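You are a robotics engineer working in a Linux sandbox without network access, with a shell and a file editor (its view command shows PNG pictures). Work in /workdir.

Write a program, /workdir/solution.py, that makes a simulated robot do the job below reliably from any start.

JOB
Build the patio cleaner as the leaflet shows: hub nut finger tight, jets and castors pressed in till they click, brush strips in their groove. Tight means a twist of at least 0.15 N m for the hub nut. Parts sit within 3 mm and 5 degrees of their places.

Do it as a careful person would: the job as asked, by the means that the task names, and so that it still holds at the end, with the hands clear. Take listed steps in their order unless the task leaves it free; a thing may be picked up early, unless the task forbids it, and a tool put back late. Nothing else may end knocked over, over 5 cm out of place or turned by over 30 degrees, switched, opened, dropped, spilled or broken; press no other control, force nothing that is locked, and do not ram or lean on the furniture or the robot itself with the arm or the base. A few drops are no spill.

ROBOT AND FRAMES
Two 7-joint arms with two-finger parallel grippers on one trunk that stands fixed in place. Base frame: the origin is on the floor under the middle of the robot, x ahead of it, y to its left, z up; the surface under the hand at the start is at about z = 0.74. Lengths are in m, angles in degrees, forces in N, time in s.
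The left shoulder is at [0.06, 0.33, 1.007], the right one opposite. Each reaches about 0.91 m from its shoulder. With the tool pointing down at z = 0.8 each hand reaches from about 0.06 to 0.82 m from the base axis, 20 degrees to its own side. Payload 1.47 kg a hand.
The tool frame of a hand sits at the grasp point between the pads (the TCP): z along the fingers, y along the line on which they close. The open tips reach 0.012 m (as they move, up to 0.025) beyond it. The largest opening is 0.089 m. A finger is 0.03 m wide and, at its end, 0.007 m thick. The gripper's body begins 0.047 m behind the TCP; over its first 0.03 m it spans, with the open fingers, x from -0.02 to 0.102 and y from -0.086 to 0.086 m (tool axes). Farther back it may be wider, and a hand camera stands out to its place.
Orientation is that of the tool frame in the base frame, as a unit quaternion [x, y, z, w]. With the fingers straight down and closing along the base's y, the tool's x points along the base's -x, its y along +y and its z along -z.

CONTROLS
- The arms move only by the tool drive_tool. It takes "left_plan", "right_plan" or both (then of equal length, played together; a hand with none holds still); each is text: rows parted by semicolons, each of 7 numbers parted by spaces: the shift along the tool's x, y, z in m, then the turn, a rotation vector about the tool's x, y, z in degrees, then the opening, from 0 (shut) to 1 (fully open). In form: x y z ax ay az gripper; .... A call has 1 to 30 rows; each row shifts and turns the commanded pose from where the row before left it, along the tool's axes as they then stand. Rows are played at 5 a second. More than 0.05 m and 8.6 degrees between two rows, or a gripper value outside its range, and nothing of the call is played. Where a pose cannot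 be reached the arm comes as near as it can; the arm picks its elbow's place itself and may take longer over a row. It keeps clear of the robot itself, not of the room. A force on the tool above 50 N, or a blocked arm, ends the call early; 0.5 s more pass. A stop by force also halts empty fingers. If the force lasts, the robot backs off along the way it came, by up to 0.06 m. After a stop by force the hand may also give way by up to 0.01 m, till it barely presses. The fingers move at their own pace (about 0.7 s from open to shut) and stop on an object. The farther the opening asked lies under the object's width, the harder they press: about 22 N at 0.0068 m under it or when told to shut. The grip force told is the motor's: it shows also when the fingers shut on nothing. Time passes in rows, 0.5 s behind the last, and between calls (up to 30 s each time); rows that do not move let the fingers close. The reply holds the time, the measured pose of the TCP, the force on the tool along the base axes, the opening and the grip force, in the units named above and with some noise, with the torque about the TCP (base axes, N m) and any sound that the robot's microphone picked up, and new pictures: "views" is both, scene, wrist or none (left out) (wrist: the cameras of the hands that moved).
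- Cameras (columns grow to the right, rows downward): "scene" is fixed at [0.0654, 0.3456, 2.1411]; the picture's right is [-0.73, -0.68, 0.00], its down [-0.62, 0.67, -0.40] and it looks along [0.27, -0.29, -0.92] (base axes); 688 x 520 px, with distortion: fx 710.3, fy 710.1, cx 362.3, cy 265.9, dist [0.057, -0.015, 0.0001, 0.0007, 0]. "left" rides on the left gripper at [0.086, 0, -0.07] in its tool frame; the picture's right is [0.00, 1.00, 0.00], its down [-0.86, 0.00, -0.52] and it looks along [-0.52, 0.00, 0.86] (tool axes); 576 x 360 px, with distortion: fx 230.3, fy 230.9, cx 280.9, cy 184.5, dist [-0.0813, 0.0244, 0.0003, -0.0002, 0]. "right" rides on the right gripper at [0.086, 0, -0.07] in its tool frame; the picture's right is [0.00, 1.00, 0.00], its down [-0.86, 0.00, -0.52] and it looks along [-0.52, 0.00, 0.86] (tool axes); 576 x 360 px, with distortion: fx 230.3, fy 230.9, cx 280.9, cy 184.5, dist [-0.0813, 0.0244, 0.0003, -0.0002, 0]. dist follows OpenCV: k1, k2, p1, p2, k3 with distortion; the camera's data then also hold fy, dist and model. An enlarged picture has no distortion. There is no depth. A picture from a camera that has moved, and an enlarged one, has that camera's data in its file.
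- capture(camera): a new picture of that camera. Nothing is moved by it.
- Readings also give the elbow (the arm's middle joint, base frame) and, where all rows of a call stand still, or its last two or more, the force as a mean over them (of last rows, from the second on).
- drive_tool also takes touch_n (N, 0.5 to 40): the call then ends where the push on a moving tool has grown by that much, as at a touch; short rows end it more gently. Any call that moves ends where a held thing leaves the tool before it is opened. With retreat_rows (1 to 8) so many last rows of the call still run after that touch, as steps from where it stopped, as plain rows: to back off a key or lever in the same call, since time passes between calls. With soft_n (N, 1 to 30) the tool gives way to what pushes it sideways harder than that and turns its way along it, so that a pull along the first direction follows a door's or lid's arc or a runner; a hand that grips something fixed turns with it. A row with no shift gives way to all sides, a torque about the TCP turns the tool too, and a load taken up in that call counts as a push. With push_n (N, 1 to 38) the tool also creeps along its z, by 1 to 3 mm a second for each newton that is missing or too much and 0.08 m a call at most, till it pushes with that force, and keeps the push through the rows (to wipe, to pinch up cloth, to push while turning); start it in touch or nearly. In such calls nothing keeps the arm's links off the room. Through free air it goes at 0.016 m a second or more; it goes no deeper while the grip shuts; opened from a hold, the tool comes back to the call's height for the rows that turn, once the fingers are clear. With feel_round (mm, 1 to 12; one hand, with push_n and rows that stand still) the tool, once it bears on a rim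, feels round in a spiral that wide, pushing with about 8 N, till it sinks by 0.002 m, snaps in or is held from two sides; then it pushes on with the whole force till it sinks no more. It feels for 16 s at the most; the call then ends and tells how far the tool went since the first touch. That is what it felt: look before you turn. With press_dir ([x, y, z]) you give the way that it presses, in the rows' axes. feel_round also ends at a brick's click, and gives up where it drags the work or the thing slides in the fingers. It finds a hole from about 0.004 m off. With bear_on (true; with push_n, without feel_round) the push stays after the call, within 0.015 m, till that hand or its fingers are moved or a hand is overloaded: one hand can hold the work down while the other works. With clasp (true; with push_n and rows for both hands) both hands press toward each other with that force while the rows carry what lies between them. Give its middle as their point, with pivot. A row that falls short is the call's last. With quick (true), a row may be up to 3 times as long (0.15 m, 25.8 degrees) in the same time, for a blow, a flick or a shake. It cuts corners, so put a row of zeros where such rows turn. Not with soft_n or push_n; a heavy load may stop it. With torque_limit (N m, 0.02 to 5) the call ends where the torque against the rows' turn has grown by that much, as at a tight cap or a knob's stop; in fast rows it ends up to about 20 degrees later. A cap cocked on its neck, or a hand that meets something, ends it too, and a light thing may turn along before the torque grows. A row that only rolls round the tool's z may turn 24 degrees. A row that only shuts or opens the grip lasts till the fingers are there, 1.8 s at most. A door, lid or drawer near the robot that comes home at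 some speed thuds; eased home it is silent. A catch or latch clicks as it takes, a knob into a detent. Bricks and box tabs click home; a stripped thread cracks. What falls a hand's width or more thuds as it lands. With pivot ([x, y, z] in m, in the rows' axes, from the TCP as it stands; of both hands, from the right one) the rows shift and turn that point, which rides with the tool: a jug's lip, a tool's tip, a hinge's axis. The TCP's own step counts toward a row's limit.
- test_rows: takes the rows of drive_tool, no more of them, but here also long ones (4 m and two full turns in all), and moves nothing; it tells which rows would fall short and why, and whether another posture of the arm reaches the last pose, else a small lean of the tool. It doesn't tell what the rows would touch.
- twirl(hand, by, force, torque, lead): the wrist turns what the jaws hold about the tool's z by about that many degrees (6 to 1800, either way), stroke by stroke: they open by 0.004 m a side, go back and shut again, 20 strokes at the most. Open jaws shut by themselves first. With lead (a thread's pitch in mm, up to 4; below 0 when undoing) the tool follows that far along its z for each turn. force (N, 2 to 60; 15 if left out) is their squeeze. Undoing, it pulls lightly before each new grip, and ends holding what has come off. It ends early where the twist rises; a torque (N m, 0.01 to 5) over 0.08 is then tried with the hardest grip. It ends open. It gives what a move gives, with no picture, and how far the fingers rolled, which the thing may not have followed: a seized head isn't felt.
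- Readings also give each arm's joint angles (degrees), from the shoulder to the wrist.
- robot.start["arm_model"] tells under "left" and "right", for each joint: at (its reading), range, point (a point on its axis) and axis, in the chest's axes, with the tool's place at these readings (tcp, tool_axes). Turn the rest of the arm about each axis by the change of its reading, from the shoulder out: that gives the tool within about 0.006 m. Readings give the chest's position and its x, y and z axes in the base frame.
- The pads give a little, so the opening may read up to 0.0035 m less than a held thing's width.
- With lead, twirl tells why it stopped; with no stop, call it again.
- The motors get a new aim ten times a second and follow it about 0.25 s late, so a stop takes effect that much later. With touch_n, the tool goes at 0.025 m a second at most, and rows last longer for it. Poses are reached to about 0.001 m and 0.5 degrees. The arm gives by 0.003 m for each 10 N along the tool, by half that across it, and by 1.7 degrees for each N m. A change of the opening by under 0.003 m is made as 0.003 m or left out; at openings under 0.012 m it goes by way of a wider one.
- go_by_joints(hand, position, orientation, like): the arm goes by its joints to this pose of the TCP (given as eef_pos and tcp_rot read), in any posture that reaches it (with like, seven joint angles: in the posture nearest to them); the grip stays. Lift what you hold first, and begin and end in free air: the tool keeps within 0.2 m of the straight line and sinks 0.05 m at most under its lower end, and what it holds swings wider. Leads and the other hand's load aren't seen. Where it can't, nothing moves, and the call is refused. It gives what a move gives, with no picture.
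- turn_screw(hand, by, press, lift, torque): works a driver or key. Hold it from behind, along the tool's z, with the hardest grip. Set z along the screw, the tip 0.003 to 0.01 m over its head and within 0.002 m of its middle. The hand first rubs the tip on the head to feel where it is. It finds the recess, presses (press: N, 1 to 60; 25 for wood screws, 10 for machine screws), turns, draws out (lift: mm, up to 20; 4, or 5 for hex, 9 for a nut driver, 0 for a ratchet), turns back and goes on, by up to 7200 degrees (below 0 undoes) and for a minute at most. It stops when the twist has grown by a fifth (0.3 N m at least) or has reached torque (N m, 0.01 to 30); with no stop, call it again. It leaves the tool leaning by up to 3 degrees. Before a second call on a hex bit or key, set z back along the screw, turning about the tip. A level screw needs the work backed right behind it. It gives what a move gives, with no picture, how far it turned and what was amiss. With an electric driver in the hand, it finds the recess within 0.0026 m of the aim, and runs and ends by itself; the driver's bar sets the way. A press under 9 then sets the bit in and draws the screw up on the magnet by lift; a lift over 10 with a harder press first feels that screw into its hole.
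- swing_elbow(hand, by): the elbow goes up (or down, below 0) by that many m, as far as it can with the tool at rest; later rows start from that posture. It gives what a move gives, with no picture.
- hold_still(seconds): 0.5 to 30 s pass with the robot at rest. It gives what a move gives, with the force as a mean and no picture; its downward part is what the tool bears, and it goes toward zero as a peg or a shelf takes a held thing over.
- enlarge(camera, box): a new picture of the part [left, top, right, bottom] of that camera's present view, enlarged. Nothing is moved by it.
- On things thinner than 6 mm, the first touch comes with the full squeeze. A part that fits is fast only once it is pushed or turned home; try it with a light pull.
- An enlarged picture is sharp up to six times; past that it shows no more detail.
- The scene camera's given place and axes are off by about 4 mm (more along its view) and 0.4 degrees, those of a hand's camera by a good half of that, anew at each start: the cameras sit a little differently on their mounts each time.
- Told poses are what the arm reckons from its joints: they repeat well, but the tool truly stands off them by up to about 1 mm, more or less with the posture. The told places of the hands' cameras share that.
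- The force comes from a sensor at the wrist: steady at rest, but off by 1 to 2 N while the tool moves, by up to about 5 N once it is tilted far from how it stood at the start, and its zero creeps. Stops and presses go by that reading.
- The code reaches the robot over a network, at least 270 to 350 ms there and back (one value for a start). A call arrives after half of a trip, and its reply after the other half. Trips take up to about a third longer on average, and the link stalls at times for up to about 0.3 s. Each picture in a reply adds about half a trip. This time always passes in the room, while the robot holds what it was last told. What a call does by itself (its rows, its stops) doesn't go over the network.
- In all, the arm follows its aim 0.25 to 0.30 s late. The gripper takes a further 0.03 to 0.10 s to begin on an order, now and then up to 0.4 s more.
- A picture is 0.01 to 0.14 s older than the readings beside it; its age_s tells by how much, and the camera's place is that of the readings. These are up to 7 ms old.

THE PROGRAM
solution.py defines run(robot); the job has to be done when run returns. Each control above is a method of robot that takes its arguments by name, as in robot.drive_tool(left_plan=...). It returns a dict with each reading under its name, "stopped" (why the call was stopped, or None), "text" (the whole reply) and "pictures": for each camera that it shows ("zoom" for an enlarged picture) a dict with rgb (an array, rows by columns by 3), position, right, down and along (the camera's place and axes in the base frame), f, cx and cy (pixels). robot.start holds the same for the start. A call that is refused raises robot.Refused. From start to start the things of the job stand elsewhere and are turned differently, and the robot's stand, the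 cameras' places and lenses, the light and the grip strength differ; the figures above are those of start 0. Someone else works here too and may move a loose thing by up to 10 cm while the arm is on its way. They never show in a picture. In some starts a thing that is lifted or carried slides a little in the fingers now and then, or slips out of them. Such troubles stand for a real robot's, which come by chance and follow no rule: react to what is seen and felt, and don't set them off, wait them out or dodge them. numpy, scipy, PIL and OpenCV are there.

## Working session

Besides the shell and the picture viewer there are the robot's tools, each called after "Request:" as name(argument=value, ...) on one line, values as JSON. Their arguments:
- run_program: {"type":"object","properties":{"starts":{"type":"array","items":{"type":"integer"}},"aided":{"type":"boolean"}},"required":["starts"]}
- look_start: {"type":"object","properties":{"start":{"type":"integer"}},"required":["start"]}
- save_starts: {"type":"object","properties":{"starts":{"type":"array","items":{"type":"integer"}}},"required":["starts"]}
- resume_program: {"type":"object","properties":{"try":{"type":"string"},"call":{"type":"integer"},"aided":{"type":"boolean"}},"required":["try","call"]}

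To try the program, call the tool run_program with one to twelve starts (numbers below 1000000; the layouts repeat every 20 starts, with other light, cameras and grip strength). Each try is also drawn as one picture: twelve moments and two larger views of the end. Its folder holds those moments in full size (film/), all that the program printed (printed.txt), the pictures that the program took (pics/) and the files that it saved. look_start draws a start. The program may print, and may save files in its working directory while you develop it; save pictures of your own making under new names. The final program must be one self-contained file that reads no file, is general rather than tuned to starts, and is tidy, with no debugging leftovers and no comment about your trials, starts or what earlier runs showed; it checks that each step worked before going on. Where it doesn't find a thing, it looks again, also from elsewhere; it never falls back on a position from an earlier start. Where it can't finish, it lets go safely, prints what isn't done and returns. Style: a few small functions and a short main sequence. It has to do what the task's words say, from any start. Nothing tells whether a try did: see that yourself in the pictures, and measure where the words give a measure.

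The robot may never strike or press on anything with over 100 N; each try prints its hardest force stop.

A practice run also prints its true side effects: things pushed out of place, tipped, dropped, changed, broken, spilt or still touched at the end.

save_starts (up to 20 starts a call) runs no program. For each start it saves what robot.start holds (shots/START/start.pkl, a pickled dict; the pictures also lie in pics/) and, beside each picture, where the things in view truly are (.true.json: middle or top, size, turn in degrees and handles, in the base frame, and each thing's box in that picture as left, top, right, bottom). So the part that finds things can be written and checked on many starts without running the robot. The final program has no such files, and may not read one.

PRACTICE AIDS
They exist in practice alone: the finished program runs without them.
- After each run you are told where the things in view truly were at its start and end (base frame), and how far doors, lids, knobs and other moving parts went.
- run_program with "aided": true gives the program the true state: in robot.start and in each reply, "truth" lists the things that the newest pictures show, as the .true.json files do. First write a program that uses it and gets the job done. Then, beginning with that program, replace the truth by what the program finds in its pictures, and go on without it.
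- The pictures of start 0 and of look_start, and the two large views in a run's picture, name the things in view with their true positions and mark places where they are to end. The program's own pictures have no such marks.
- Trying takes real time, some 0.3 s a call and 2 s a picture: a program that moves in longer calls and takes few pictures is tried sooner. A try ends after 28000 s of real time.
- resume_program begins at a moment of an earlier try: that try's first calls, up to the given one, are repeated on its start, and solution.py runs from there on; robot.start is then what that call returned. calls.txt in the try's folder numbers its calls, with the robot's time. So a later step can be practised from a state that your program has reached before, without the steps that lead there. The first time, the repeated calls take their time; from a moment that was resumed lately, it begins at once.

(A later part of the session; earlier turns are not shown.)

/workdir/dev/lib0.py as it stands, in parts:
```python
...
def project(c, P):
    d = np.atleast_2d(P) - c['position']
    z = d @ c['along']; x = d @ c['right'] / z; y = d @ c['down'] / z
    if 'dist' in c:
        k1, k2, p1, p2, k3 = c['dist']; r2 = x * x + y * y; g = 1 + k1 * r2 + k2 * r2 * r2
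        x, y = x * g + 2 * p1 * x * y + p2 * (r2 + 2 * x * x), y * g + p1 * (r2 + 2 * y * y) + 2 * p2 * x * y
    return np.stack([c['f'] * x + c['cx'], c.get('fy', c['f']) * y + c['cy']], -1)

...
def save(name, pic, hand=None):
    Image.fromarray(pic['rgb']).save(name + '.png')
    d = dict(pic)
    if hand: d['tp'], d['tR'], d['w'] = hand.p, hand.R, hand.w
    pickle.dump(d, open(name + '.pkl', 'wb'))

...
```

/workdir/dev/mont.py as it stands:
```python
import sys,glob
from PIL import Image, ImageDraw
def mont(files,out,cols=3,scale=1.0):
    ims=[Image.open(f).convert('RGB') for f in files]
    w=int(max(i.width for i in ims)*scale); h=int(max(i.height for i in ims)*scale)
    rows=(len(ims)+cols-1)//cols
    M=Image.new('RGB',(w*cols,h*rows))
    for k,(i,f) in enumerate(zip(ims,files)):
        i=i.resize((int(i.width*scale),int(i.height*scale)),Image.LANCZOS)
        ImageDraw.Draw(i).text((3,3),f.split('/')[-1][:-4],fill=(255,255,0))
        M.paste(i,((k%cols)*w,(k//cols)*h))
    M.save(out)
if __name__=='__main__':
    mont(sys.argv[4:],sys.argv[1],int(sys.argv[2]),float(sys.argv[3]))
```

Request:
run_program(starts=[2])

```text
start 2: the program ran to its end; ended at 103 s after 63 calls; force stops 0; side effects: none; picture: runs/004_start2/film.png
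truly, at the start (base frame, m): ball bearing middle [0.266, -0.238, 0.754], turned 106.0 degrees; nylon sleeve middle [0.32, -0.27, 0.755], turned -90.0 degrees; spray bar middle [0.382, -0.319, 0.758], turned 80.0 degrees; brush strip middle [0.323, 0.228, 0.766], turned -85.0 degrees; brush strip middle [0.395, 0.19, 0.766], turned -90.0 degrees; brush strip middle [0.467, 0.226, 0.766], turned 93.0 degrees; brush strip middle [0.552, 0.247, 0.766], turned -71.0 degrees; hub nut middle [0.292, -0.384, 0.757], turned -113.0 degrees; water jet middle [0.447, -0.255, 0.764], turned -90.0 degrees; water jet middle [0.563, -0.309, 0.759], turned -155.0 degrees; ball castor middle [0.604, -0.224, 0.753], turned -62.0 degrees; ball castor middle [0.479, -0.217, 0.764], turned -123.0 degrees; ball castor middle [0.45, -0.403, 0.764], turned 86.0 degrees; ball castor middle [0.509, -0.41, 0.763], turned 158.0 degrees; cleaner deck middle [0.445, -0.05, 0.779], turned -90.0 degrees; cleaner job board middle [0.425, -0.05, 0.754], turned -90.0 degrees
truly, at the end (base frame, m): ball bearing middle [0.266, -0.238, 0.754], turned 106.0 degrees; nylon sleeve middle [0.32, -0.27, 0.755], turned -90.0 degrees; spray bar middle [0.382, -0.319, 0.758], turned 80.0 degrees; brush strip middle [0.323, 0.228, 0.766], turned -85.0 degrees; brush strip middle [0.395, 0.19, 0.766], turned -90.0 degrees; brush strip middle [0.467, 0.226, 0.766], turned 93.0 degrees; brush strip middle [0.552, 0.247, 0.766], turned -71.0 degrees; hub nut middle [0.292, -0.384, 0.757], turned -113.0 degrees; water jet middle [0.447, -0.255, 0.764], turned -90.0 degrees; water jet middle [0.563, -0.309, 0.759], turned -155.0 degrees; ball castor middle [0.604, -0.224, 0.753], turned -62.0 degrees; ball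 castor middle [0.479, -0.217, 0.764], turned -123.0 degrees; ball castor middle [0.45, -0.403, 0.764], turned 86.0 degrees; ball castor middle [0.509, -0.41, 0.763], turned 158.0 degrees; cleaner job board middle [0.425, -0.05, 0.754], turned -90.0 degrees; cleaner deck middle [0.445, -0.05, 0.779], turned -90.0 degrees
[ 0.  0. -1.] yaw 89.9 w 0.0888 g 0.1 F [ 0.1 -0.1 -0.3] T [ 0.02 -0.01  0.01] q [ 90.9 -96.  -72.2 167.6 -73.8  99.6 -11. ] None ["right joints allow a turn about the tool's z of: [260.0, -160.0]"]
ax 0.2 t 94.1 p [ 0.2665 -0.2339  0.8243] z [ 0.      0.0028 -1.    ] yaw 89.9 w 0.0888 g 0.1 F [-0.1 -0.3 -0.3] T [ 0.04 -0.03  0.01] q [ 90.9 -96.  -72.2 167.6 -73.8  99.6 -11. ] None ["right joints allow a turn about the tool's z of: [270.0, -160.0]"]
ax 0.2 t 95.1 p [ 0.2665 -0.2339  0.8242] z [-0.0099 -0.0014 -0.9999] yaw 89.8 w 0.0888 g 0.1 F [ 0.  -0.1 -0.2] T [ 0.02 -0.02  0.  ] q [ 91.3 -95.7 -72.3 167.2 -73.4  99.7 -10.9] None ["right joints allow a turn about the tool's z of: [270.0, -160.0]"]
ax -0.2 t 96.2 p [ 0.2666 -0.2339  0.8243] z [-0.0099 -0.0014 -0.9999] yaw 89.8 w 0.0888 g 0.0 F [ 0.  -0.1 -0.2] T [ 0.01 -0.02  0.  ] q [ 91.3 -95.7 -72.3 167.2 -73.4  99.6 -10.9] None ["right joints allow a turn about the tool's z of: [270.0, -160.0]"]
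ax 1 t 97.2 p [ 0.2654 -0.2342  0.8243] z [-0.0184  0.0043 -0.9998] yaw 89.8 w 0.0888 g 0.0 F [ 0.1 -0.2 -0.1] T [0.02 0.   0.  ] q [ 91.  -95.9 -72.4 167.  -73.   99.7 -11.3] None ["right joints allow a turn about the tool's z of: [270.0, -160.0]"]
[ 0.3154 -0.2142  0.8543]
iter t 98.8 p [ 0.3165 -0.2144  0.8549] z [-0.0039  0.0021 -1.    ] yaw 70.0 w 0.0888 g 0.0 F [-0.2 -0.4 -0.3] T [ 0.05 -0.05  0.  ] q [102.  -89.  -69.  155.8 -70.2  97.5   9.4] None ["right joints allow a turn about the tool's z of: [270.0, -190.0]"]
iter t 99.8 p [ 0.3146 -0.2136  0.8535] z [ 0.0018 -0.0061 -1.    ] yaw 70.0 w 0.0888 g 0.1 F [-0.1 -0.4 -0.2] T [ 0.03 -0.02  0.  ] q [102.3 -88.7 -69.1 156.1 -70.3  97.4   9.8] None ["right joints allow a turn about the tool's z of: [270.0, -190.0]"]
iter t 100.8 p [ 0.316  -0.2144  0.8549] z [-0.0023  0.0033 -1.    ] yaw 70.0 w 0.0888 g 0.1 F [-0.4 -0.2 -0.3] T [ 0.02 -0.08  0.  ] q [101.9 -89.  -69.  155.9 -70.2  97.4   9.3] None ["right joints allow a turn about the tool's z of: [270.0, -190.0]"]
iter t 101.9 p [ 0.3151 -0.2148  0.8535] z [-0.0039  0.0021 -1.    ] yaw 70.0 w 0.0888 g 0.1 F [-0.4  0.  -0.4] T [ 0.   -0.09  0.01] q [101.7 -89.  -69.2 156.2 -70.3  97.3   9.3] None ["right joints allow a turn about the tool's z of: [270.0, -190.0]"]
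right hand would fall short: row 1 (row 1: the arm is stretched; short by 0.111 m and 0.0 degrees; no clear posture reaches the last pose from here)
{'stopped': None, 'text': 'every row is in reach', 'every row is in reach': '', 'pictures': {}}
```

```bash
cd /workdir; d=$(ls -d runs/* | tail -1); echo $d; sed 's/\[.[a-z]* joints allow.*//' $d/printed.txt | cut -c1-400; python3 dev/mont.py pics/a.png 3 1 $d/*_[0-9].png
```

```text
runs/004_start2
L t 6.4 p [0.3503 0.4001 1.0015] z [ 0.006  0.    -1.   ] yaw 0.0 w 0.0888 g 0.0 F [0.3 0.1 0. ] T [-0.01  0.03  0.  ] q [-29.3 -36.8  12.6 142.9   7.9  73.1 -21.5] None 
R t 10.6 p [ 0.4205 -0.2884  1.0149] z [-0.0004 -0.0028 -1.    ] yaw -104.8 w 0.0888 g 0.2 F [-0.3  0.1  0.1] T [-0.03 -0.05  0.  ] q [ 145.6 -111.6  -25.9  119.7  -76.7  155.5 -174.9] None ["right hand out of reach, approached as far as the arm can: row 1 (row 1: the arm would meet the robot's body; short by 0.005 m and 8.0 degrees)", "right joints allow a turn about the tool's z of: [360.0, 0.0]
sp-80 t 11.7 p [ 0.4217 -0.2795  1.0098] z [-0.0016 -0.0012 -1.    ] yaw -103.8 w 0.0888 g 0.1 F [-0.3 -0.3  0.2] T [ 0.02 -0.04  0.01] q [ 147.4 -112.7  -25.7  120.1  -78.   155.9 -175.2] None ["right hand out of reach, approached as far as the arm can: row 1 (row 1: the arm would meet the robot's body; short by 0.029 m and 3.0 degrees)", "right joints allow a turn about the tool's z of: [360.0, 
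sp10 t 13.3 p [ 0.4217 -0.2796  1.0099] z [-0.0016 -0.0012 -1.    ] yaw -103.8 w 0.0888 g 0.2 F [-0.3 -0.2  0.2] T [ 0.02 -0.04  0.  ] q [ 147.4 -112.7  -25.8  120.2  -78.   155.9 -175.2] None ['right hand out of reach, approached as far as the arm can: row 1 (row 1: joint 7 at its end (1 is at the shoulder); short by 0.018 m and 8.0 degrees)', "right joints allow a turn about the tool's z of: [36
sp100 t 19.9 p [ 0.4443 -0.0497  0.8802] z [ 0.0038  0.0046 -1.    ] yaw 100.2 w 0.0888 g 0.2 F [ 0.1 -0.1  0. ] T [ 0.03  0.   -0.02] q [148.1 -92.1 -71.1 116.7 -83.4 107.5 -14.7] None 
sp150 t 22.7 p [ 0.4455 -0.05    0.8804] z [-0.0044 -0.0009 -1.    ] yaw 149.9 w 0.0888 g 0.1 F [-0.2 -0.3 -0.1] T [ 0.03 -0.04  0.  ] q [148.9 -93.6 -70.2 116.  -84.2 109.3 -64.4] None 
spt t 25.5 p [ 0.4448 -0.0504  0.88  ] z [ 0.0656 -0.3409 -0.9378] yaw 99.7 w 0.0888 g 0.1 F [-0.4 -0.5 -0.3] T [ 0.05 -0.05  0.03] q [161.6 -81.1 -77.2 106.3 -82.1 119.5 -11.4] None 
spu t 28.4 p [ 0.4441 -0.0494  0.8793] z [-0.0949  0.4921 -0.8653] yaw 100.1 w 0.0888 g 0.0 F [-0.3 -0.2  0. ] T [ 0.02 -0.04 -0.03] q [ 127.7 -101.   -77.3  127.3  -77.8   79.8  -25.8] None 
lug-45 t 33.6 p [ 0.3446 -0.1505  0.858 ] z [ 0.0023  0.0055 -1.    ] yaw -45.5 w 0.0888 g 0.0 F [-0.6 -0.4  0. ] T [ 0.04 -0.09  0.01] q [114.5 -72.3 -73.5 146.8 -66.9  83.6 128.2] None 
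lug45 t 37.5 p [ 0.3451 -0.1493  0.8577] z [-0.0008  0.0018 -1.    ] yaw 45.3 w 0.0888 g 0.1 F [-0.2 -0.2  0.1] T [ 0.03 -0.03  0.  ] q [118.9 -83.9 -72.7 145.6 -72.1  94.5  40.8] None 
lug135 t 41.3 p [ 0.3452 -0.1504  0.8578] z [-0.0034 -0.0029 -1.    ] yaw 135.2 w 0.0888 g 0.1 F [-0.3 -0.3 -0.2] T [ 0.03 -0.06  0.  ] q [122.1 -92.9 -71.2 144.9 -75.8 103.3 -47. ] None 
grooveA t 49.6 p [ 0.4444 -0.0742  0.8578] z [ 0. -0. -1.] yaw -89.7 w 0.0888 g 0.1 F [-0.3 -0.4 -0.2] T [ 0.05 -0.05  0.  ] q [137.7 -66.9 -85.5 121.9 -67.9  81.5 168.5] None 
grooveB t 51.6 p [ 0.4443 -0.1589  0.8585] z [ 0.0014  0.0042 -1.    ] yaw -89.8 w 0.0888 g 0.0 F [-0.3  0.   0.2] T [-0.02 -0.05  0.  ] q [121.  -69.  -81.3 130.5 -68.4  82.5 161.6] None 
grooveC t 55.4 p [ 0.4456 -0.1603  0.8581] z [-0.002  0.004 -1.   ] yaw -0.2 w 0.0888 g 0.0 F [-0.3 -0.1  0.1] T [ 0.   -0.05  0.  ] q [122.9 -78.8 -78.5 129.6 -73.9  91.4  74.1] None 
grooveD t 59.3 p [ 0.445  -0.1605  0.8583] z [-0.0014 -0.0014 -1.    ] yaw 90.0 w 0.0888 g 0.1 F [-0.1 -0.5  0.1] T [ 0.06 -0.02  0.  ] q [124.8 -85.9 -76.  129.3 -77.8  98.3 -14.6] None 
side t 66.3 p [ 0.4448 -0.2104  0.8106] z [ 0.0039  0.3412 -0.94  ] yaw -89.9 w 0.0888 g 0.1 F [-0.4  0.4  0.3] T [-0.06 -0.08 -0.02] q [ 99.8 -87.9 -88.2 139.4 -76.9  72.4 147.4] None 
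jetA t 71.6 p [ 0.4474 -0.2546  0.8392] z [-0.004 -0.002 -1.   ] yaw 0.5 w 0.0888 g 0.0 F [-0.1 -0.2 -0.1] T [ 0.01 -0.04  0.  ] q [107.3 -85.6 -78.1 135.3 -78.3  95.3  63.2] None 
jetB t 75.4 p [ 0.4471 -0.2546  0.8414] z [ 0.0014  0.0014 -1.    ] yaw 89.9 w 0.0888 g 0.1 F [-0.4  0.  -0.1] T [-0.01 -0.07  0.  ] q [108.4 -91.3 -76.2 135.4 -81.  100.5 -25.4] None 
brgA t 79.3 p [ 0.2663 -0.2379  0.8232] z [ 0.004 -0.006 -1.   ] yaw -0.1 w 0.0888 g 0.1 F [-0.2 -0.5  0. ] T [ 0.07 -0.04  0.01] q [ 87.7 -89.9 -71.3 168.4 -71.9  93.8  76.8] None 
brgB t 83.1 p [ 0.2659 -0.2373  0.8243] z [-0.      0.0028 -1.    ] yaw 90.2 w 0.0888 g 0.0 F [-0.2 -0.2 -0.1] T [ 0.01 -0.04  0.  ] q [ 89.8 -96.6 -72.1 167.9 -73.8 100.  -12. ] None 
still t 84.7 p [ 0.266  -0.2374  0.8243] z [ 0.      0.0028 -1.    ] yaw 89.9 w 0.0888 g 0.0 F [-0.1 -0.2 -0.1] T [ 0.01 -0.02  0.01] q [ 89.8 -96.5 -72.1 167.9 -73.8 100.  -11.8] None 
still t 85.8 p [ 0.266  -0.2374  0.8243] z [ 0.      0.0028 -1.    ] yaw 89.9 w 0.0888 g 0.0 F [ 0.  -0.2 -0.1] T [ 0.01 -0.01  0.01] q [ 89.8 -96.5 -72.1 167.9 -73.8 100.  -11.8] None 
still t 86.8 p [ 0.266  -0.2374  0.8243] z [ 0.      0.0028 -1.    ] yaw 89.9 w 0.0888 g 0.1 F [-0.1 -0.2 -0.1] T [ 0.01 -0.03  0.01] q [ 89.8 -96.5 -72.1 167.9 -73.8 100.  -11.8] None 
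dx 0.0003 t 87.9 p [ 0.266  -0.2374  0.8243] z [ 0.      0.0028 -1.    ] yaw 89.9 w 0.0888 g 0.1 F [ 0.  -0.2 -0.1] T [ 0.03 -0.02  0.  ] q [ 89.8 -96.5 -72.1 167.9 -73.8 100.  -11.8] None 
dx 0.0003 t 88.9 p [ 0.266  -0.2374  0.8243] z [ 0.      0.0028 -1.    ] yaw 89.9 w 0.0888 g 0.1 F [ 0.  -0.2 -0.2] T [ 0.03 -0.02  0.01] q [ 89.8 -96.5 -72.1 167.9 -73.8 100.  -11.8] None 
dx 0.001 t 89.9 p [ 0.2666 -0.2361  0.8242] z [ 0.      0.0028 -1.    ] yaw 89.9 w 0.0888 g 0.1 F [-0.1 -0.3 -0.2] T [ 0.04 -0.02  0.01] q [ 90.4 -96.3 -72.2 167.7 -73.8  99.8 -11.5] None 
dx -0.001 t 91.0 p [ 0.2657 -0.2371  0.8242] z [ 0.      0.0028 -1.    ] yaw 89.9 w 0.0888 g 0.0 F [ 0.  -0.1  0. ] T [ 0.01 -0.02  0.  ] q [ 89.8 -96.4 -72.1 167.9 -73.8  99.9 -11.8] None 
dx -0.0003 t 92.0 p [ 0.2658 -0.2371  0.8242] z [ 0.      0.0028 -1.    ] yaw 89.9 w 0.0888 g 0.1 F [-0.1 -0.2  0. ] T [ 0.03 -0.02  0.  ] q [ 89.9 -96.4 -72.1 167.9 -73.8  99.9 -11.7] None 
dx 0.003 t 93.0 p [ 0.2665 -0.2339  0.8242] z [ 0.  0. -1.] yaw 89.9 w 0.0888 g 0.1 F [ 0.1 -0.1 -0.3] T [ 0.02 -0.01  0.01] q [ 90.9 -96.  -72.2 167.6 -73.8  99.6 -11. ] None 
ax 0.2 t 94.1 p [ 0.2665 -0.2339  0.8243] z [ 0.      0.0028 -1.    ] yaw 89.9 w 0.0888 g 0.1 F [-0.1 -0.3 -0.3] T [ 0.04 -0.03  0.01] q [ 90.9 -96.  -72.2 167.6 -73.8  99.6 -11. ] None 
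ax 0.2 t 95.1 p [ 0.2665 -0.2339  0.8242] z [-0.0099 -0.0014 -0.9999] yaw 89.8 w 0.0888 g 0.1 F [ 0.  -0.1 -0.2] T [ 0.02 -0.02  0.  ] q [ 91.3 -95.7 -72.3 167.2 -73.4  99.7 -10.9] None 
ax -0.2 t 96.2 p [ 0.2666 -0.2339  0.8243] z [-0.0099 -0.0014 -0.9999] yaw 89.8 w 0.0888 g 0.0 F [ 0.  -0.1 -0.2] T [ 0.01 -0.02  0.  ] q [ 91.3 -95.7 -72.3 167.2 -73.4  99.6 -10.9] None 
ax 1 t 97.2 p [ 0.2654 -0.2342  0.8243] z [-0.0184  0.0043 -0.9998] yaw 89.8 w 0.0888 g 0.0 F [ 0.1 -0.2 -0.1] T [0.02 0.   0.  ] q [ 91.  -95.9 -72.4 167.  -73.   99.7 -11.3] None 
[ 0.3154 -0.2142  0.8543]
iter t 98.8 p [ 0.3165 -0.2144  0.8549] z [-0.0039  0.0021 -1.    ] yaw 70.0 w 0.0888 g 0.0 F [-0.2 -0.4 -0.3] T [ 0.05 -0.05  0.  ] q [102.  -89.  -69.  155.8 -70.2  97.5   9.4] None 
iter t 99.8 p [ 0.3146 -0.2136  0.8535] z [ 0.0018 -0.0061 -1.    ] yaw 70.0 w 0.0888 g 0.1 F [-0.1 -0.4 -0.2] T [ 0.03 -0.02  0.  ] q [102.3 -88.7 -69.1 156.1 -70.3  97.4   9.8] None 
iter t 100.8 p [ 0.316  -0.2144  0.8549] z [-0.0023  0.0033 -1.    ] yaw 70.0 w 0.0888 g 0.1 F [-0.4 -0.2 -0.3] T [ 0.02 -0.08  0.  ] q [101.9 -89.  -69.  155.9 -70.2  97.4   9.3] None 
iter t 101.9 p [ 0.3151 -0.2148  0.8535] z [-0.0039  0.0021 -1.    ] yaw 70.0 w 0.0888 g 0.1 F [-0.4  0.  -0.4] T [ 0.   -0.09  0.01] q [101.7 -89.  -69.2 156.2 -70.3  97.3   9.3] None 
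right hand would fall short: row 1 (row 1: the arm is stretched; short by 0.111 m and 0.0 degrees; no clear posture reaches the last pose from here)
{'stopped': None, 'text': 'every row is in reach', 'every row is in reach': '', 'pictures': {}}
```

View /workdir/pics/a.png

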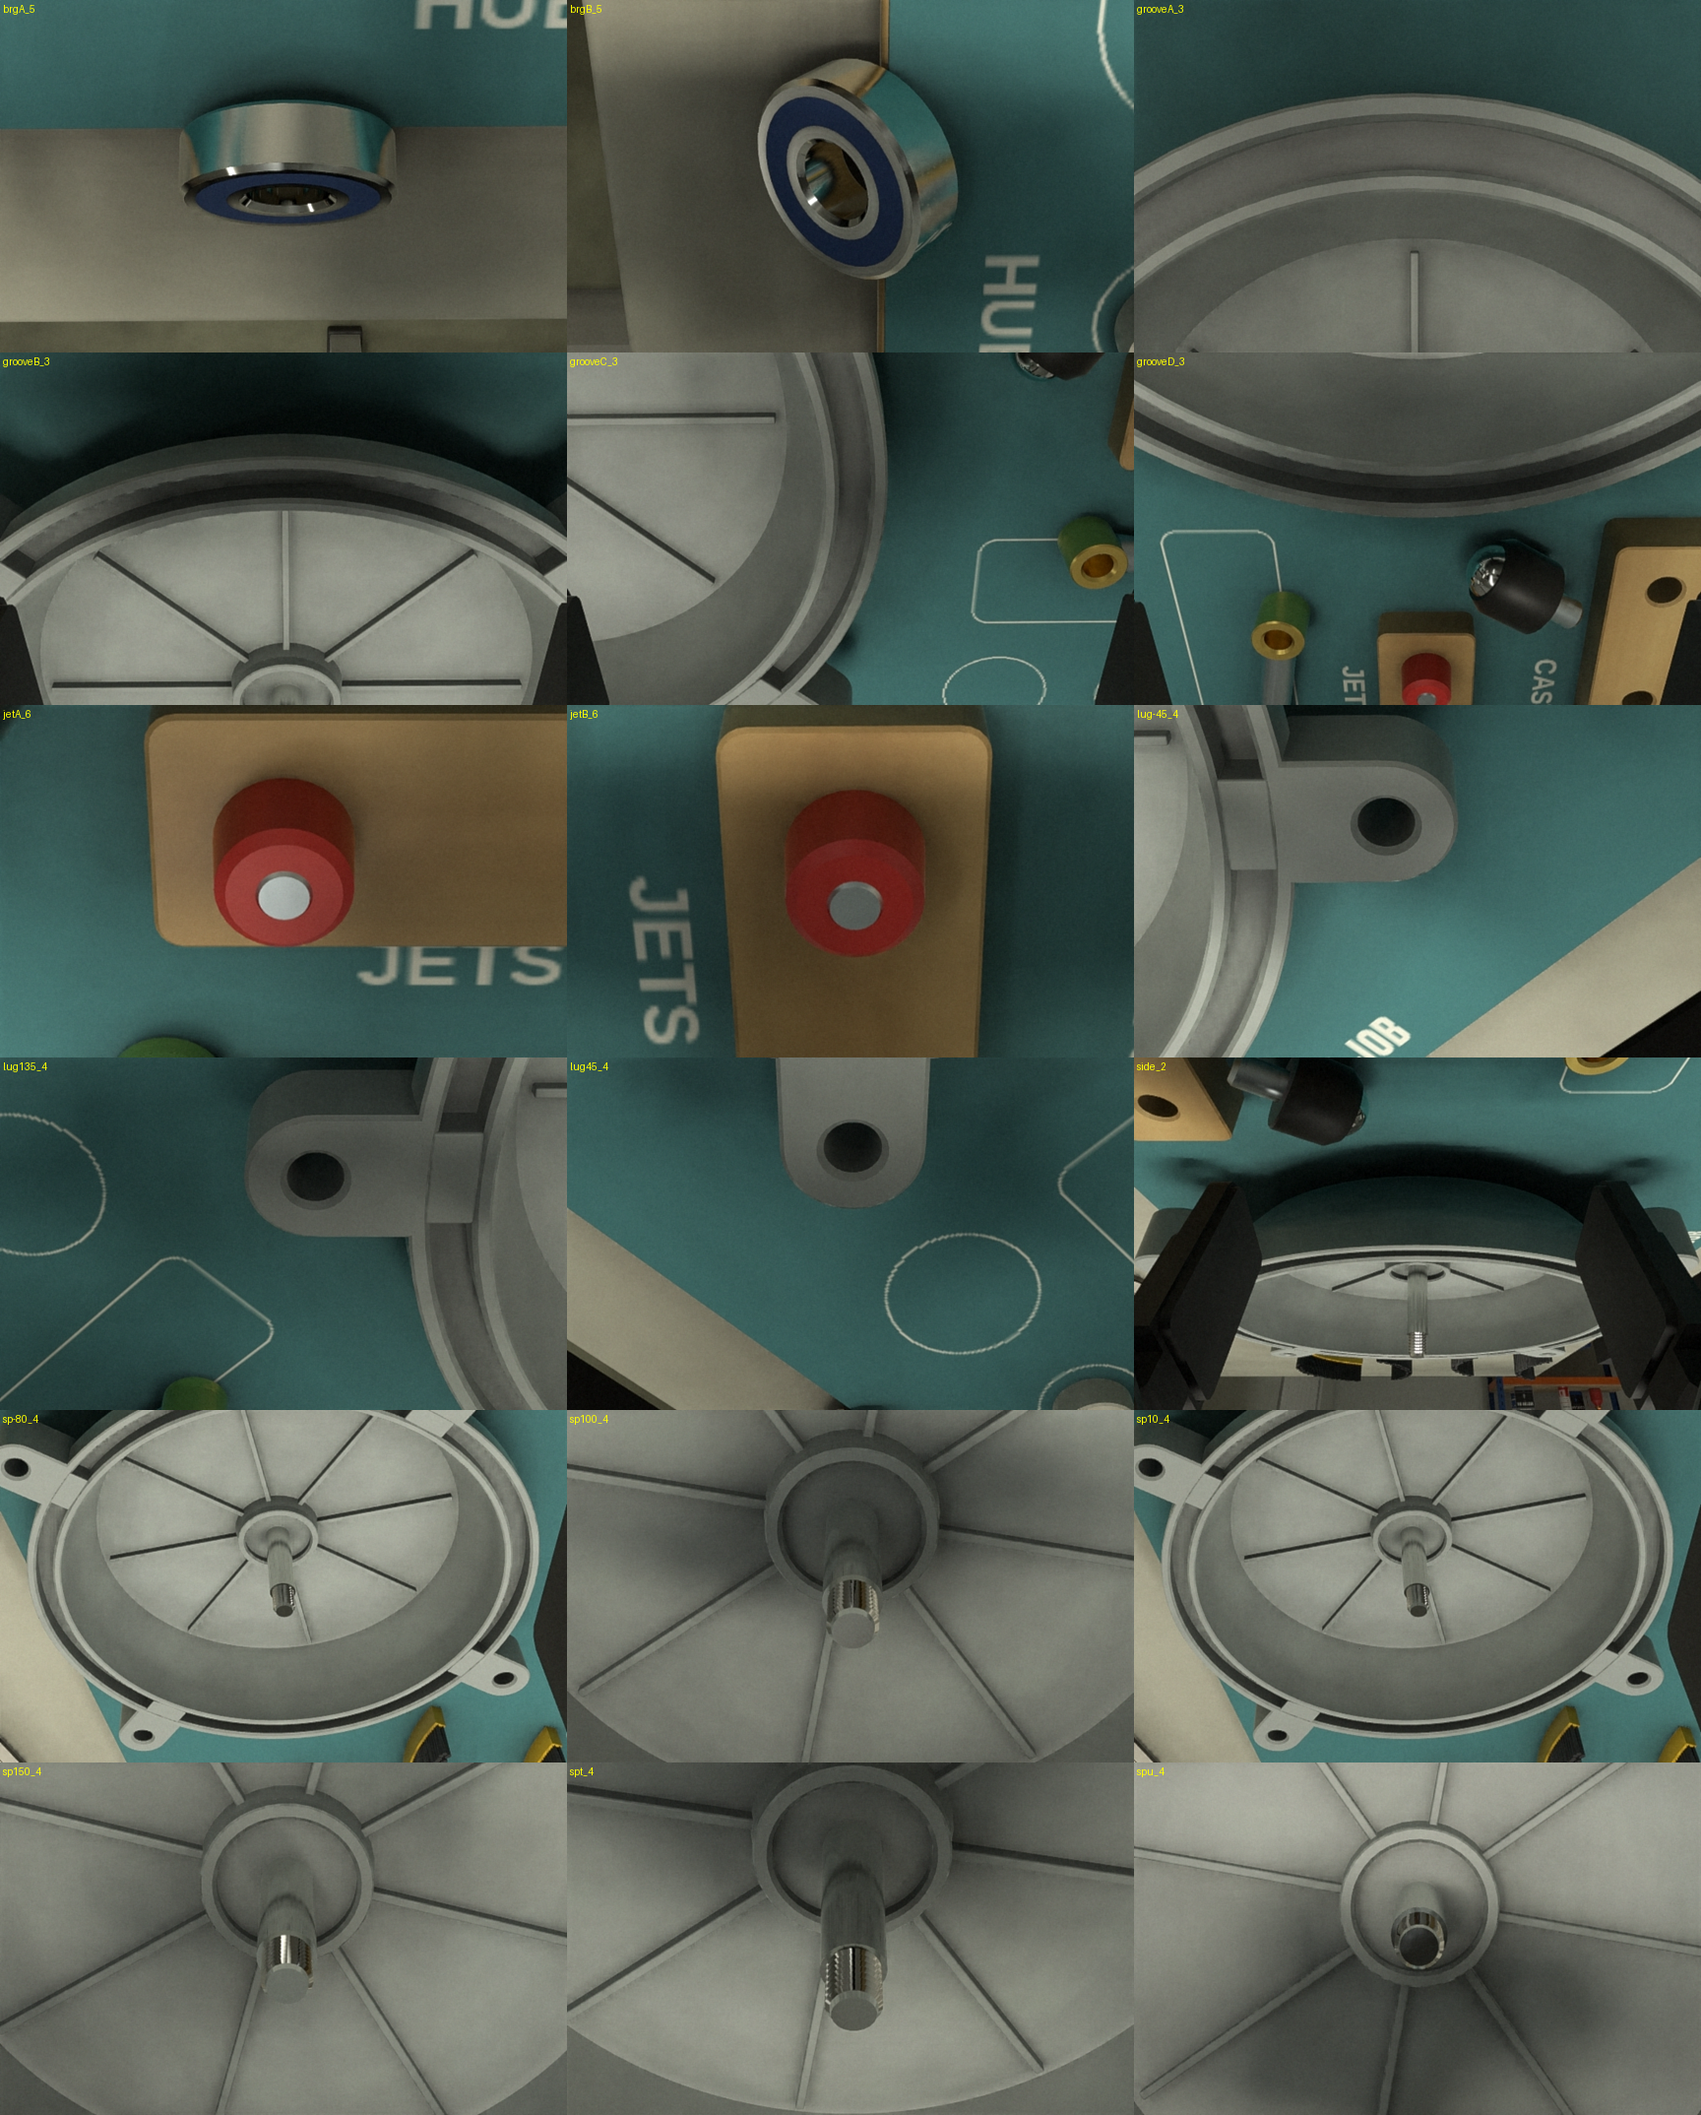

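```bash
cd /workdir; cat > dev/geo.py <<'E'
import numpy as np, cv2, pickle, glob
from scipy.spatial.transform import Rotation as Rot
from scipy.optimize import least_squares
from scipy.ndimage import map_coordinates
import sys; sys.path.insert(0,'/workdir/dev')
from lib0 import project
def load(f): return pickle.load(open(f,'rb'))
def adj(c,x):
    """x: shift in camera axes (mm), turn (deg)"""
    A=np.array([c['right'],c['down'],c['along']]).T
    U,_,V=np.linalg.svd(A); A=U@V
    B=A@Rot.from_rotvec(np.radians(x[3:6])).as_matrix()
    d=dict(c); d['position']=c['position']+A@x[:3]/1000; d['right'],d['down'],d['along']=B.T
    return d
def ray(c,u,v):
    d=c['along']+c['right']*(u-c['cx'])/c['f']+c['down']*(v-c['cy'])/c['f']; return d/np.linalg.norm(d)
def onplane(c,u,v,z):
    d=ray(c,u,v); return c['position']+d*(z-c['position'][2])/d[2]
def tri(obs):
    A=np.zeros((3,3));b=np.zeros(3)
    for c,u,v in obs:
        d=ray(c,u,v);M=np.eye(3)-np.outer(d,d);A+=M;b+=M@c['position']
    return np.linalg.solve(A,b)
def circ(c,r,n=90,a0=0,a1=360):
    t=np.radians(np.linspace(a0,a1,n,endpoint=False)); e=np.stack([np.cos(t),np.sin(t),0*t],-1)
    return np.array(c)+r*e,e
def grad(c,s=1.0):
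    g=np.log(cv2.GaussianBlur(c['rgb'].astype(np.float32),(0,0),s)+12)
    return cv2.Sobel(g,-1,1,0)/8,cv2.Sobel(g,-1,0,1)/8
def edge(c,G,P,T,S):
    uv=project(c,P); t=project(c,P+T*1e-4)-uv; t/=np.linalg.norm(t,axis=1,keepdims=True); n=np.stack([t[:,1],-t[:,0]],-1)
    s=np.arange(-S,S+.01,.25); q=(uv[:,None]+n[:,None]*s[None,:,None]).astype(np.float32)
    gx=cv2.remap(G[0],q[...,0],q[...,1],1); gy=cv2.remap(G[1],q[...,0],q[...,1],1)
    m=np.linalg.norm(gx*n[:,None,0,None]+gy*n[:,None,1,None],axis=-1)
    k=m.argmax(1); ok=(k>0)&(k<len(s)-1)&(m.max(1)>0.015)
    return uv+n*s[k][:,None],n,ok,m.max(1)
E
python3 - <<'E'
import sys; sys.path.insert(0,'/workdir/dev')
from geo import *
np.set_printoptions(precision=4,suppress=True)
d='/workdir/runs/004_start2/'
C={k:load(d+k+'.pkl') for k in ['lug-45_4','lug45_4','lug135_4','sp100_4','sp150_4','spt_4','spu_4','sp10_4']}
print('lug',tri([(C['lug-45_4'],1408-1152,837-716),(C['lug45_4'],866-576,1167-1074),(C['lug135_4'],321,1198-1074)]))
print('tip',tri([(C['sp100_4'],866-576,1654-1432),(C['sp150_4'],292,2014-1790),(C['spt_4'],867-576,2042-1790),(C['spu_4'],1442-1152,1976-1790)]))
print('seat',tri([(C['sp100_4'],866-576,1552-1432),(C['sp150_4'],292,1913-1790),(C['spt_4'],866-576,1885-1790),(C['spu_4'],1442-1152,1938-1790)]))
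for k,c in C.items():
    A=np.array([c['right'],c['down'],c['along']]).T
    print(k,c['tR'].T@(c['position']-c['tp']),(c['tR'].T@A).T.ravel(),c['f'],c['cx'],c['cy'])
E
```

```text
lug [ 0.3492 -0.1464  0.7907]
tip [ 0.445  -0.05    0.8069]
seat [ 0.4452 -0.0503  0.7619]
lug-45_4 [ 0.0855 -0.0004 -0.0693] [ 0.0016  1.     -0.004  -0.8561 -0.0008 -0.5167 -0.5166  0.0042  0.8561] 908.1 291.6 109.1
lug45_4 [ 0.0853  0.0005 -0.0695] [-0.0014  1.      0.0004 -0.8552 -0.001  -0.5184 -0.5183 -0.0009  0.8552] 909.0 287.3 105.0
lug135_4 [ 0.0856  0.     -0.0696] [-0.0026  1.      0.0007 -0.8558 -0.0018 -0.5173 -0.5172 -0.0018  0.8557] 908.1 287.3 109.1
sp100_4 [ 0.0851  0.0005 -0.0694] [-0.0006  1.      0.003  -0.8558  0.001  -0.5172 -0.5174 -0.0029  0.8558] 909.0 287.6 225.2
sp150_4 [ 0.0855 -0.0005 -0.0694] [-0.0031  1.     -0.0017 -0.8558 -0.0035 -0.5173 -0.5173 -0.0001  0.8558] 908.1 291.4 229.2
spt_4 [ 0.0856 -0.0003 -0.0697] [ 0.0019  1.     -0.0011 -0.8561  0.0011 -0.5168 -0.5168  0.0018  0.8562] 899.4 291.5 371.7
spu_4 [ 0.0846  0.0003 -0.0703] [-0.0028  1.     -0.0001 -0.8558 -0.0025 -0.5173 -0.5173 -0.0014  0.8558] 901.9 283.4 5.8
sp10_4 [ 0.0857  0.0002 -0.0695] [ 0.0008  1.      0.0002 -0.8562  0.0008 -0.5166 -0.5166  0.0002  0.8562] 888.2 219.1 -83.1
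```

```bash
cd /workdir; cat > dev/m1.py <<'E'
import sys; sys.path.insert(0,'/workdir/dev')
from geo import *
np.set_printoptions(precision=2,suppress=True,linewidth=200)
d='/workdir/runs/004_start2/'
names=['lug-45_4','lug45_4','lug135_4','sp100_4','sp150_4','spt_4','spu_4','sp10_4','grooveA_3','grooveB_3','grooveC_3','grooveD_3']
C={k:load(d+k+'.pkl') for k in names}; G={k:grad(c) for k,c in C.items()}
D=np.array([0.445,-0.05,0.75])
# radial score maps
def smap(ks,c0,rs,zs,x=np.zeros(6),a0=0,a1=360):
    M=np.zeros((len(zs),len(rs)))
    for k in ks:
        c=adj(C[k],x)
        for i,z in enumerate(zs):
            P,e=circ([0,0,0],1,360,a0,a1)
            Q=(c0+[0,0,z/1000])[None,None]+rs[:,None,None]/1000*e[None]
            uv=project(c,Q.reshape(-1,3)).reshape(len(rs),-1,2).astype(np.float32)
            t=np.gradient(uv,axis=1); t/=np.linalg.norm(t,axis=-1,keepdims=True)
            gx=cv2.remap(G[k][0],uv[...,0],uv[...,1],1); gy=cv2.remap(G[k][1],uv[...,0],uv[...,1],1)
            m=np.linalg.norm(gx*t[...,1:]-gy*t[...,:1],axis=-1)
            M[i]+=np.sqrt(m).mean(1)
    return M
def peaks(M,rs,zs,n=10):
    mx=cv2.dilate(M,np.ones((9,7))); I=np.argwhere(M==mx); I=sorted(I,key=lambda i:-M[i[0],i[1]])[:n]
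    for i,j in I: print('  r %.2f z %.2f s %.3f'%(rs[j],zs[i],M[i,j]))
if __name__=='__main__':
    rs=np.arange(85,125,.15); zs=np.arange(0,50,.25)
    M=smap(['sp10_4','grooveA_3','grooveB_3','grooveC_3','grooveD_3','lug-45_4','lug135_4'],D,rs,zs); peaks(M,rs,zs,14)
    A=cv2.resize((M-M.min())/(M.max()-M.min())*255,None,fx=3,fy=3)[::-1]
    rs=np.arange(2,25,.1); zs=np.arange(0,62,.25)
    M=smap(['sp100_4','sp150_4','spt_4','spu_4'],D,rs,zs); peaks(M,rs,zs)
    rs=np.arange(2,15,.1); zs=np.arange(30,50,.25)
    M=smap(['lug-45_4','lug45_4','lug135_4'],D+[-.0962,-.0962,0],rs,zs); peaks(M,rs,zs,5)
    cv2.imwrite('/workdir/pics/a.png',A)
E
python3 dev/m1.py
```

```text
  r 107.20 z 39.25 s 0.778
  r 105.70 z 36.75 s 0.757
  r 103.45 z 39.00 s 0.682
  r 115.45 z 39.00 s 0.677
  r 118.90 z 27.25 s 0.674
  r 117.55 z 36.00 s 0.644
  r 119.05 z 34.50 s 0.629
  r 115.90 z 32.25 s 0.617
  r 118.90 z 39.00 s 0.614
  r 109.15 z 42.50 s 0.603
  r 105.70 z 42.50 s 0.581
  r 109.00 z 37.25 s 0.577
  r 103.75 z 45.75 s 0.560
  r 115.75 z 41.25 s 0.559
  r 2.00 z 42.75 s 1.347
  r 17.00 z 14.00 s 1.323
  r 2.20 z 45.00 s 1.297
  r 3.20 z 43.50 s 1.278
  r 3.80 z 57.75 s 1.265
  r 5.10 z 46.75 s 1.236
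  r 4.50 z 57.00 s 1.235
  r 19.70 z 13.75 s 1.160
  r 4.30 z 45.75 s 1.121
  r 16.20 z 11.50 s 1.120
  r 5.10 z 39.75 s 1.441
  r 6.00 z 41.50 s 0.998
  r 2.60 z 34.75 s 0.967
  r 8.70 z 46.75 s 0.613
  r 12.90 z 40.25 s 0.592[ WARN:0@25.781] global loadsave.cpp:1063 imwrite_ Unsupported depth image for selected encoder is fallbacked to CV_8U.
```

```bash
cd /workdir; cat > dev/m2.py <<'E'
from m1 import *
sp=['sp100_4','sp150_4','spt_4','spu_4']; rim=['sp10_4','grooveA_3','grooveB_3','grooveC_3','grooveD_3','lug-45_4','lug135_4']; lug=['lug-45_4','lug45_4','lug135_4']
# params: cam6, deck xy, lug xy, circles (r,z)
circs=[(0,17,13.5,sp),(0,19.7,13.5,sp),(0,3.8,57.7,sp),(1,5.1,39.7,lug),(0,107.2,39.2,rim),(0,103.5,39.2,rim),(0,115.5,39.2,rim),(0,118.9,39.2,rim)]
x=np.r_[np.zeros(8),-96.2,-96.2,[v for c in circs for v in c[1:3]]]
def cen(x,i):
    w=circs[i][0]; return D+np.r_[x[6:8]+w*x[8:10],x[11+2*i]]/1000
for S in (6,5,4,3,3,2.5):
    obs=[]
    for i,cc in enumerate(circs):
        for k in cc[3]:
            c=adj(C[k],x[:6]); P,e=circ(cen(x,i),x[10+2*i]/1000,90 if cc[1]<50 else 500)
            q,n,ok,m=edge(c,G[k],P,np.cross([0,0,1],e),S)
            obs.append((i,k,e[ok],q[ok],n[ok]))
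    def res(x):
        return np.concatenate([((project(adj(C[k],x[:6]),cen(x,i)+e*x[10+2*i]/1000)-q)*n).sum(1) for i,k,e,q,n in obs]+[[(x[15]-58)*30]])
    r=least_squares(res,x,loss='soft_l1',f_scale=.7); x=r.x
    print(np.median(abs(r.fun)),x[:10],x[10:].reshape(-1,2).tolist().__repr__()[:0],x[10:])
np.save('x2.npy',x)
from PIL import Image
for k in names:
    im=C[k]['rgb'].copy(); c=adj(C[k],x[:6])
    for i,cc in enumerate(circs):
        P,e=circ(cen(x,i),x[10+2*i]/1000,40 if cc[1]<50 else 200)
        for u,v in project(c,P): 
            if 0<=u<575 and 0<=v<359: im[int(round(v)),int(round(u))]=(255,0,0)
    Image.fromarray(im).save('/workdir/pics/o_%s.png'%k)
rs=np.arange(85,125,.15); zs=np.arange(0,50,.25)
M=smap(rim,D+np.r_[x[6:8],0]/1000,rs,zs,x[:6]); peaks(M,rs,zs,14)
rs=np.arange(2,25,.1); zs=np.arange(0,62,.25)
M=smap(sp,D+np.r_[x[6:8],0]/1000,rs,zs,x[:6]); peaks(M,rs,zs,14)
E
cd dev; python3 m2.py; cd ..; python3 dev/mont.py pics/a.png 3 1.15 pics/o_*.png; rm pics/o_*
```

```text
0.7350733219141754 [  0.28   0.75  -1.88   0.02   0.02   0.22   0.53  -0.52 -96.3  -95.95]  [ 17.03  13.17  19.99  13.18   4.03  57.7    5.12  41.24 106.81  41.   103.38  41.4  115.25  40.31 118.85  41.34]
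0.6597816509864644 [  0.3    0.84  -2.02   0.02   0.02   0.24   0.57  -0.59 -96.33 -95.88]  [ 16.98  12.97  20.01  13.23   4.17  57.48   5.12  41.44 106.76  41.22 103.34  41.54 115.22  40.49 118.82  41.56]
0.5878586029325987 [  0.3    0.82  -2.12   0.01   0.02   0.26   0.59  -0.61 -96.35 -95.86]  [ 17.01  12.94  20.02  13.14   4.28  57.18   5.13  41.44 106.75  41.25 103.32  41.45 115.2   40.53 118.82  41.6 ]
0.49816522966305504 [  0.31   0.8   -2.19   0.01   0.02   0.28   0.63  -0.61 -96.39 -95.86]  [ 17.11  13.22  20.05  13.06   4.36  56.95   5.13  41.4  106.79  41.19 103.33  41.36 115.2   40.47 118.85  41.59]
0.46701676935377123 [  0.31   0.8   -2.26   0.01   0.01   0.29   0.65  -0.59 -96.41 -95.88]  [ 17.18  13.49  20.06  13.05   4.39  56.9    5.13  41.4  106.82  41.19 103.35  41.34 115.2   40.49 118.88  41.61]
0.45559435029318596 [  0.31   0.8   -2.36   0.02   0.01   0.3    0.67  -0.57 -96.42 -95.89]  [ 17.22  13.5   20.09  12.98   4.41  56.83   5.14  41.37 106.86  41.18 103.37  41.3  115.15  40.49 118.92  41.59]Traceback (most recent call last):
  File "/workdir/dev/m2.py", line 26, in <module>
    if 0<=u<575 and 0<=v<359: im[int(round(v)),int(round(u))]=(255,0,0)
                              ~~^^^^^^^^^^^^^^^^^^^^^^^^^^^^^
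IndexError: index 358 is out of bounds for axis 0 with size 358
Traceback (most recent call last):
  File "/workdir/dev/mont.py", line 14, in <module>
    mont(sys.argv[4:],sys.argv[1],int(sys.argv[2]),float(sys.argv[3]))
    ~~~~^^^^^^^^^^^^^^^^^^^^^^^^^^^^^^^^^^^^^^^^^^^^^^^^^^^^^^^^^^^^^^
  File "/workdir/dev/mont.py", line 4, in mont
    ims=[Image.open(f).convert('RGB') for f in files]
         ~~~~~~~~~~^^^
FileNotFoundError: [Errno 2] No such file or directory: 'pics/o_*.png'
rm: cannot remove 'pics/o_*': No such file or directory
```

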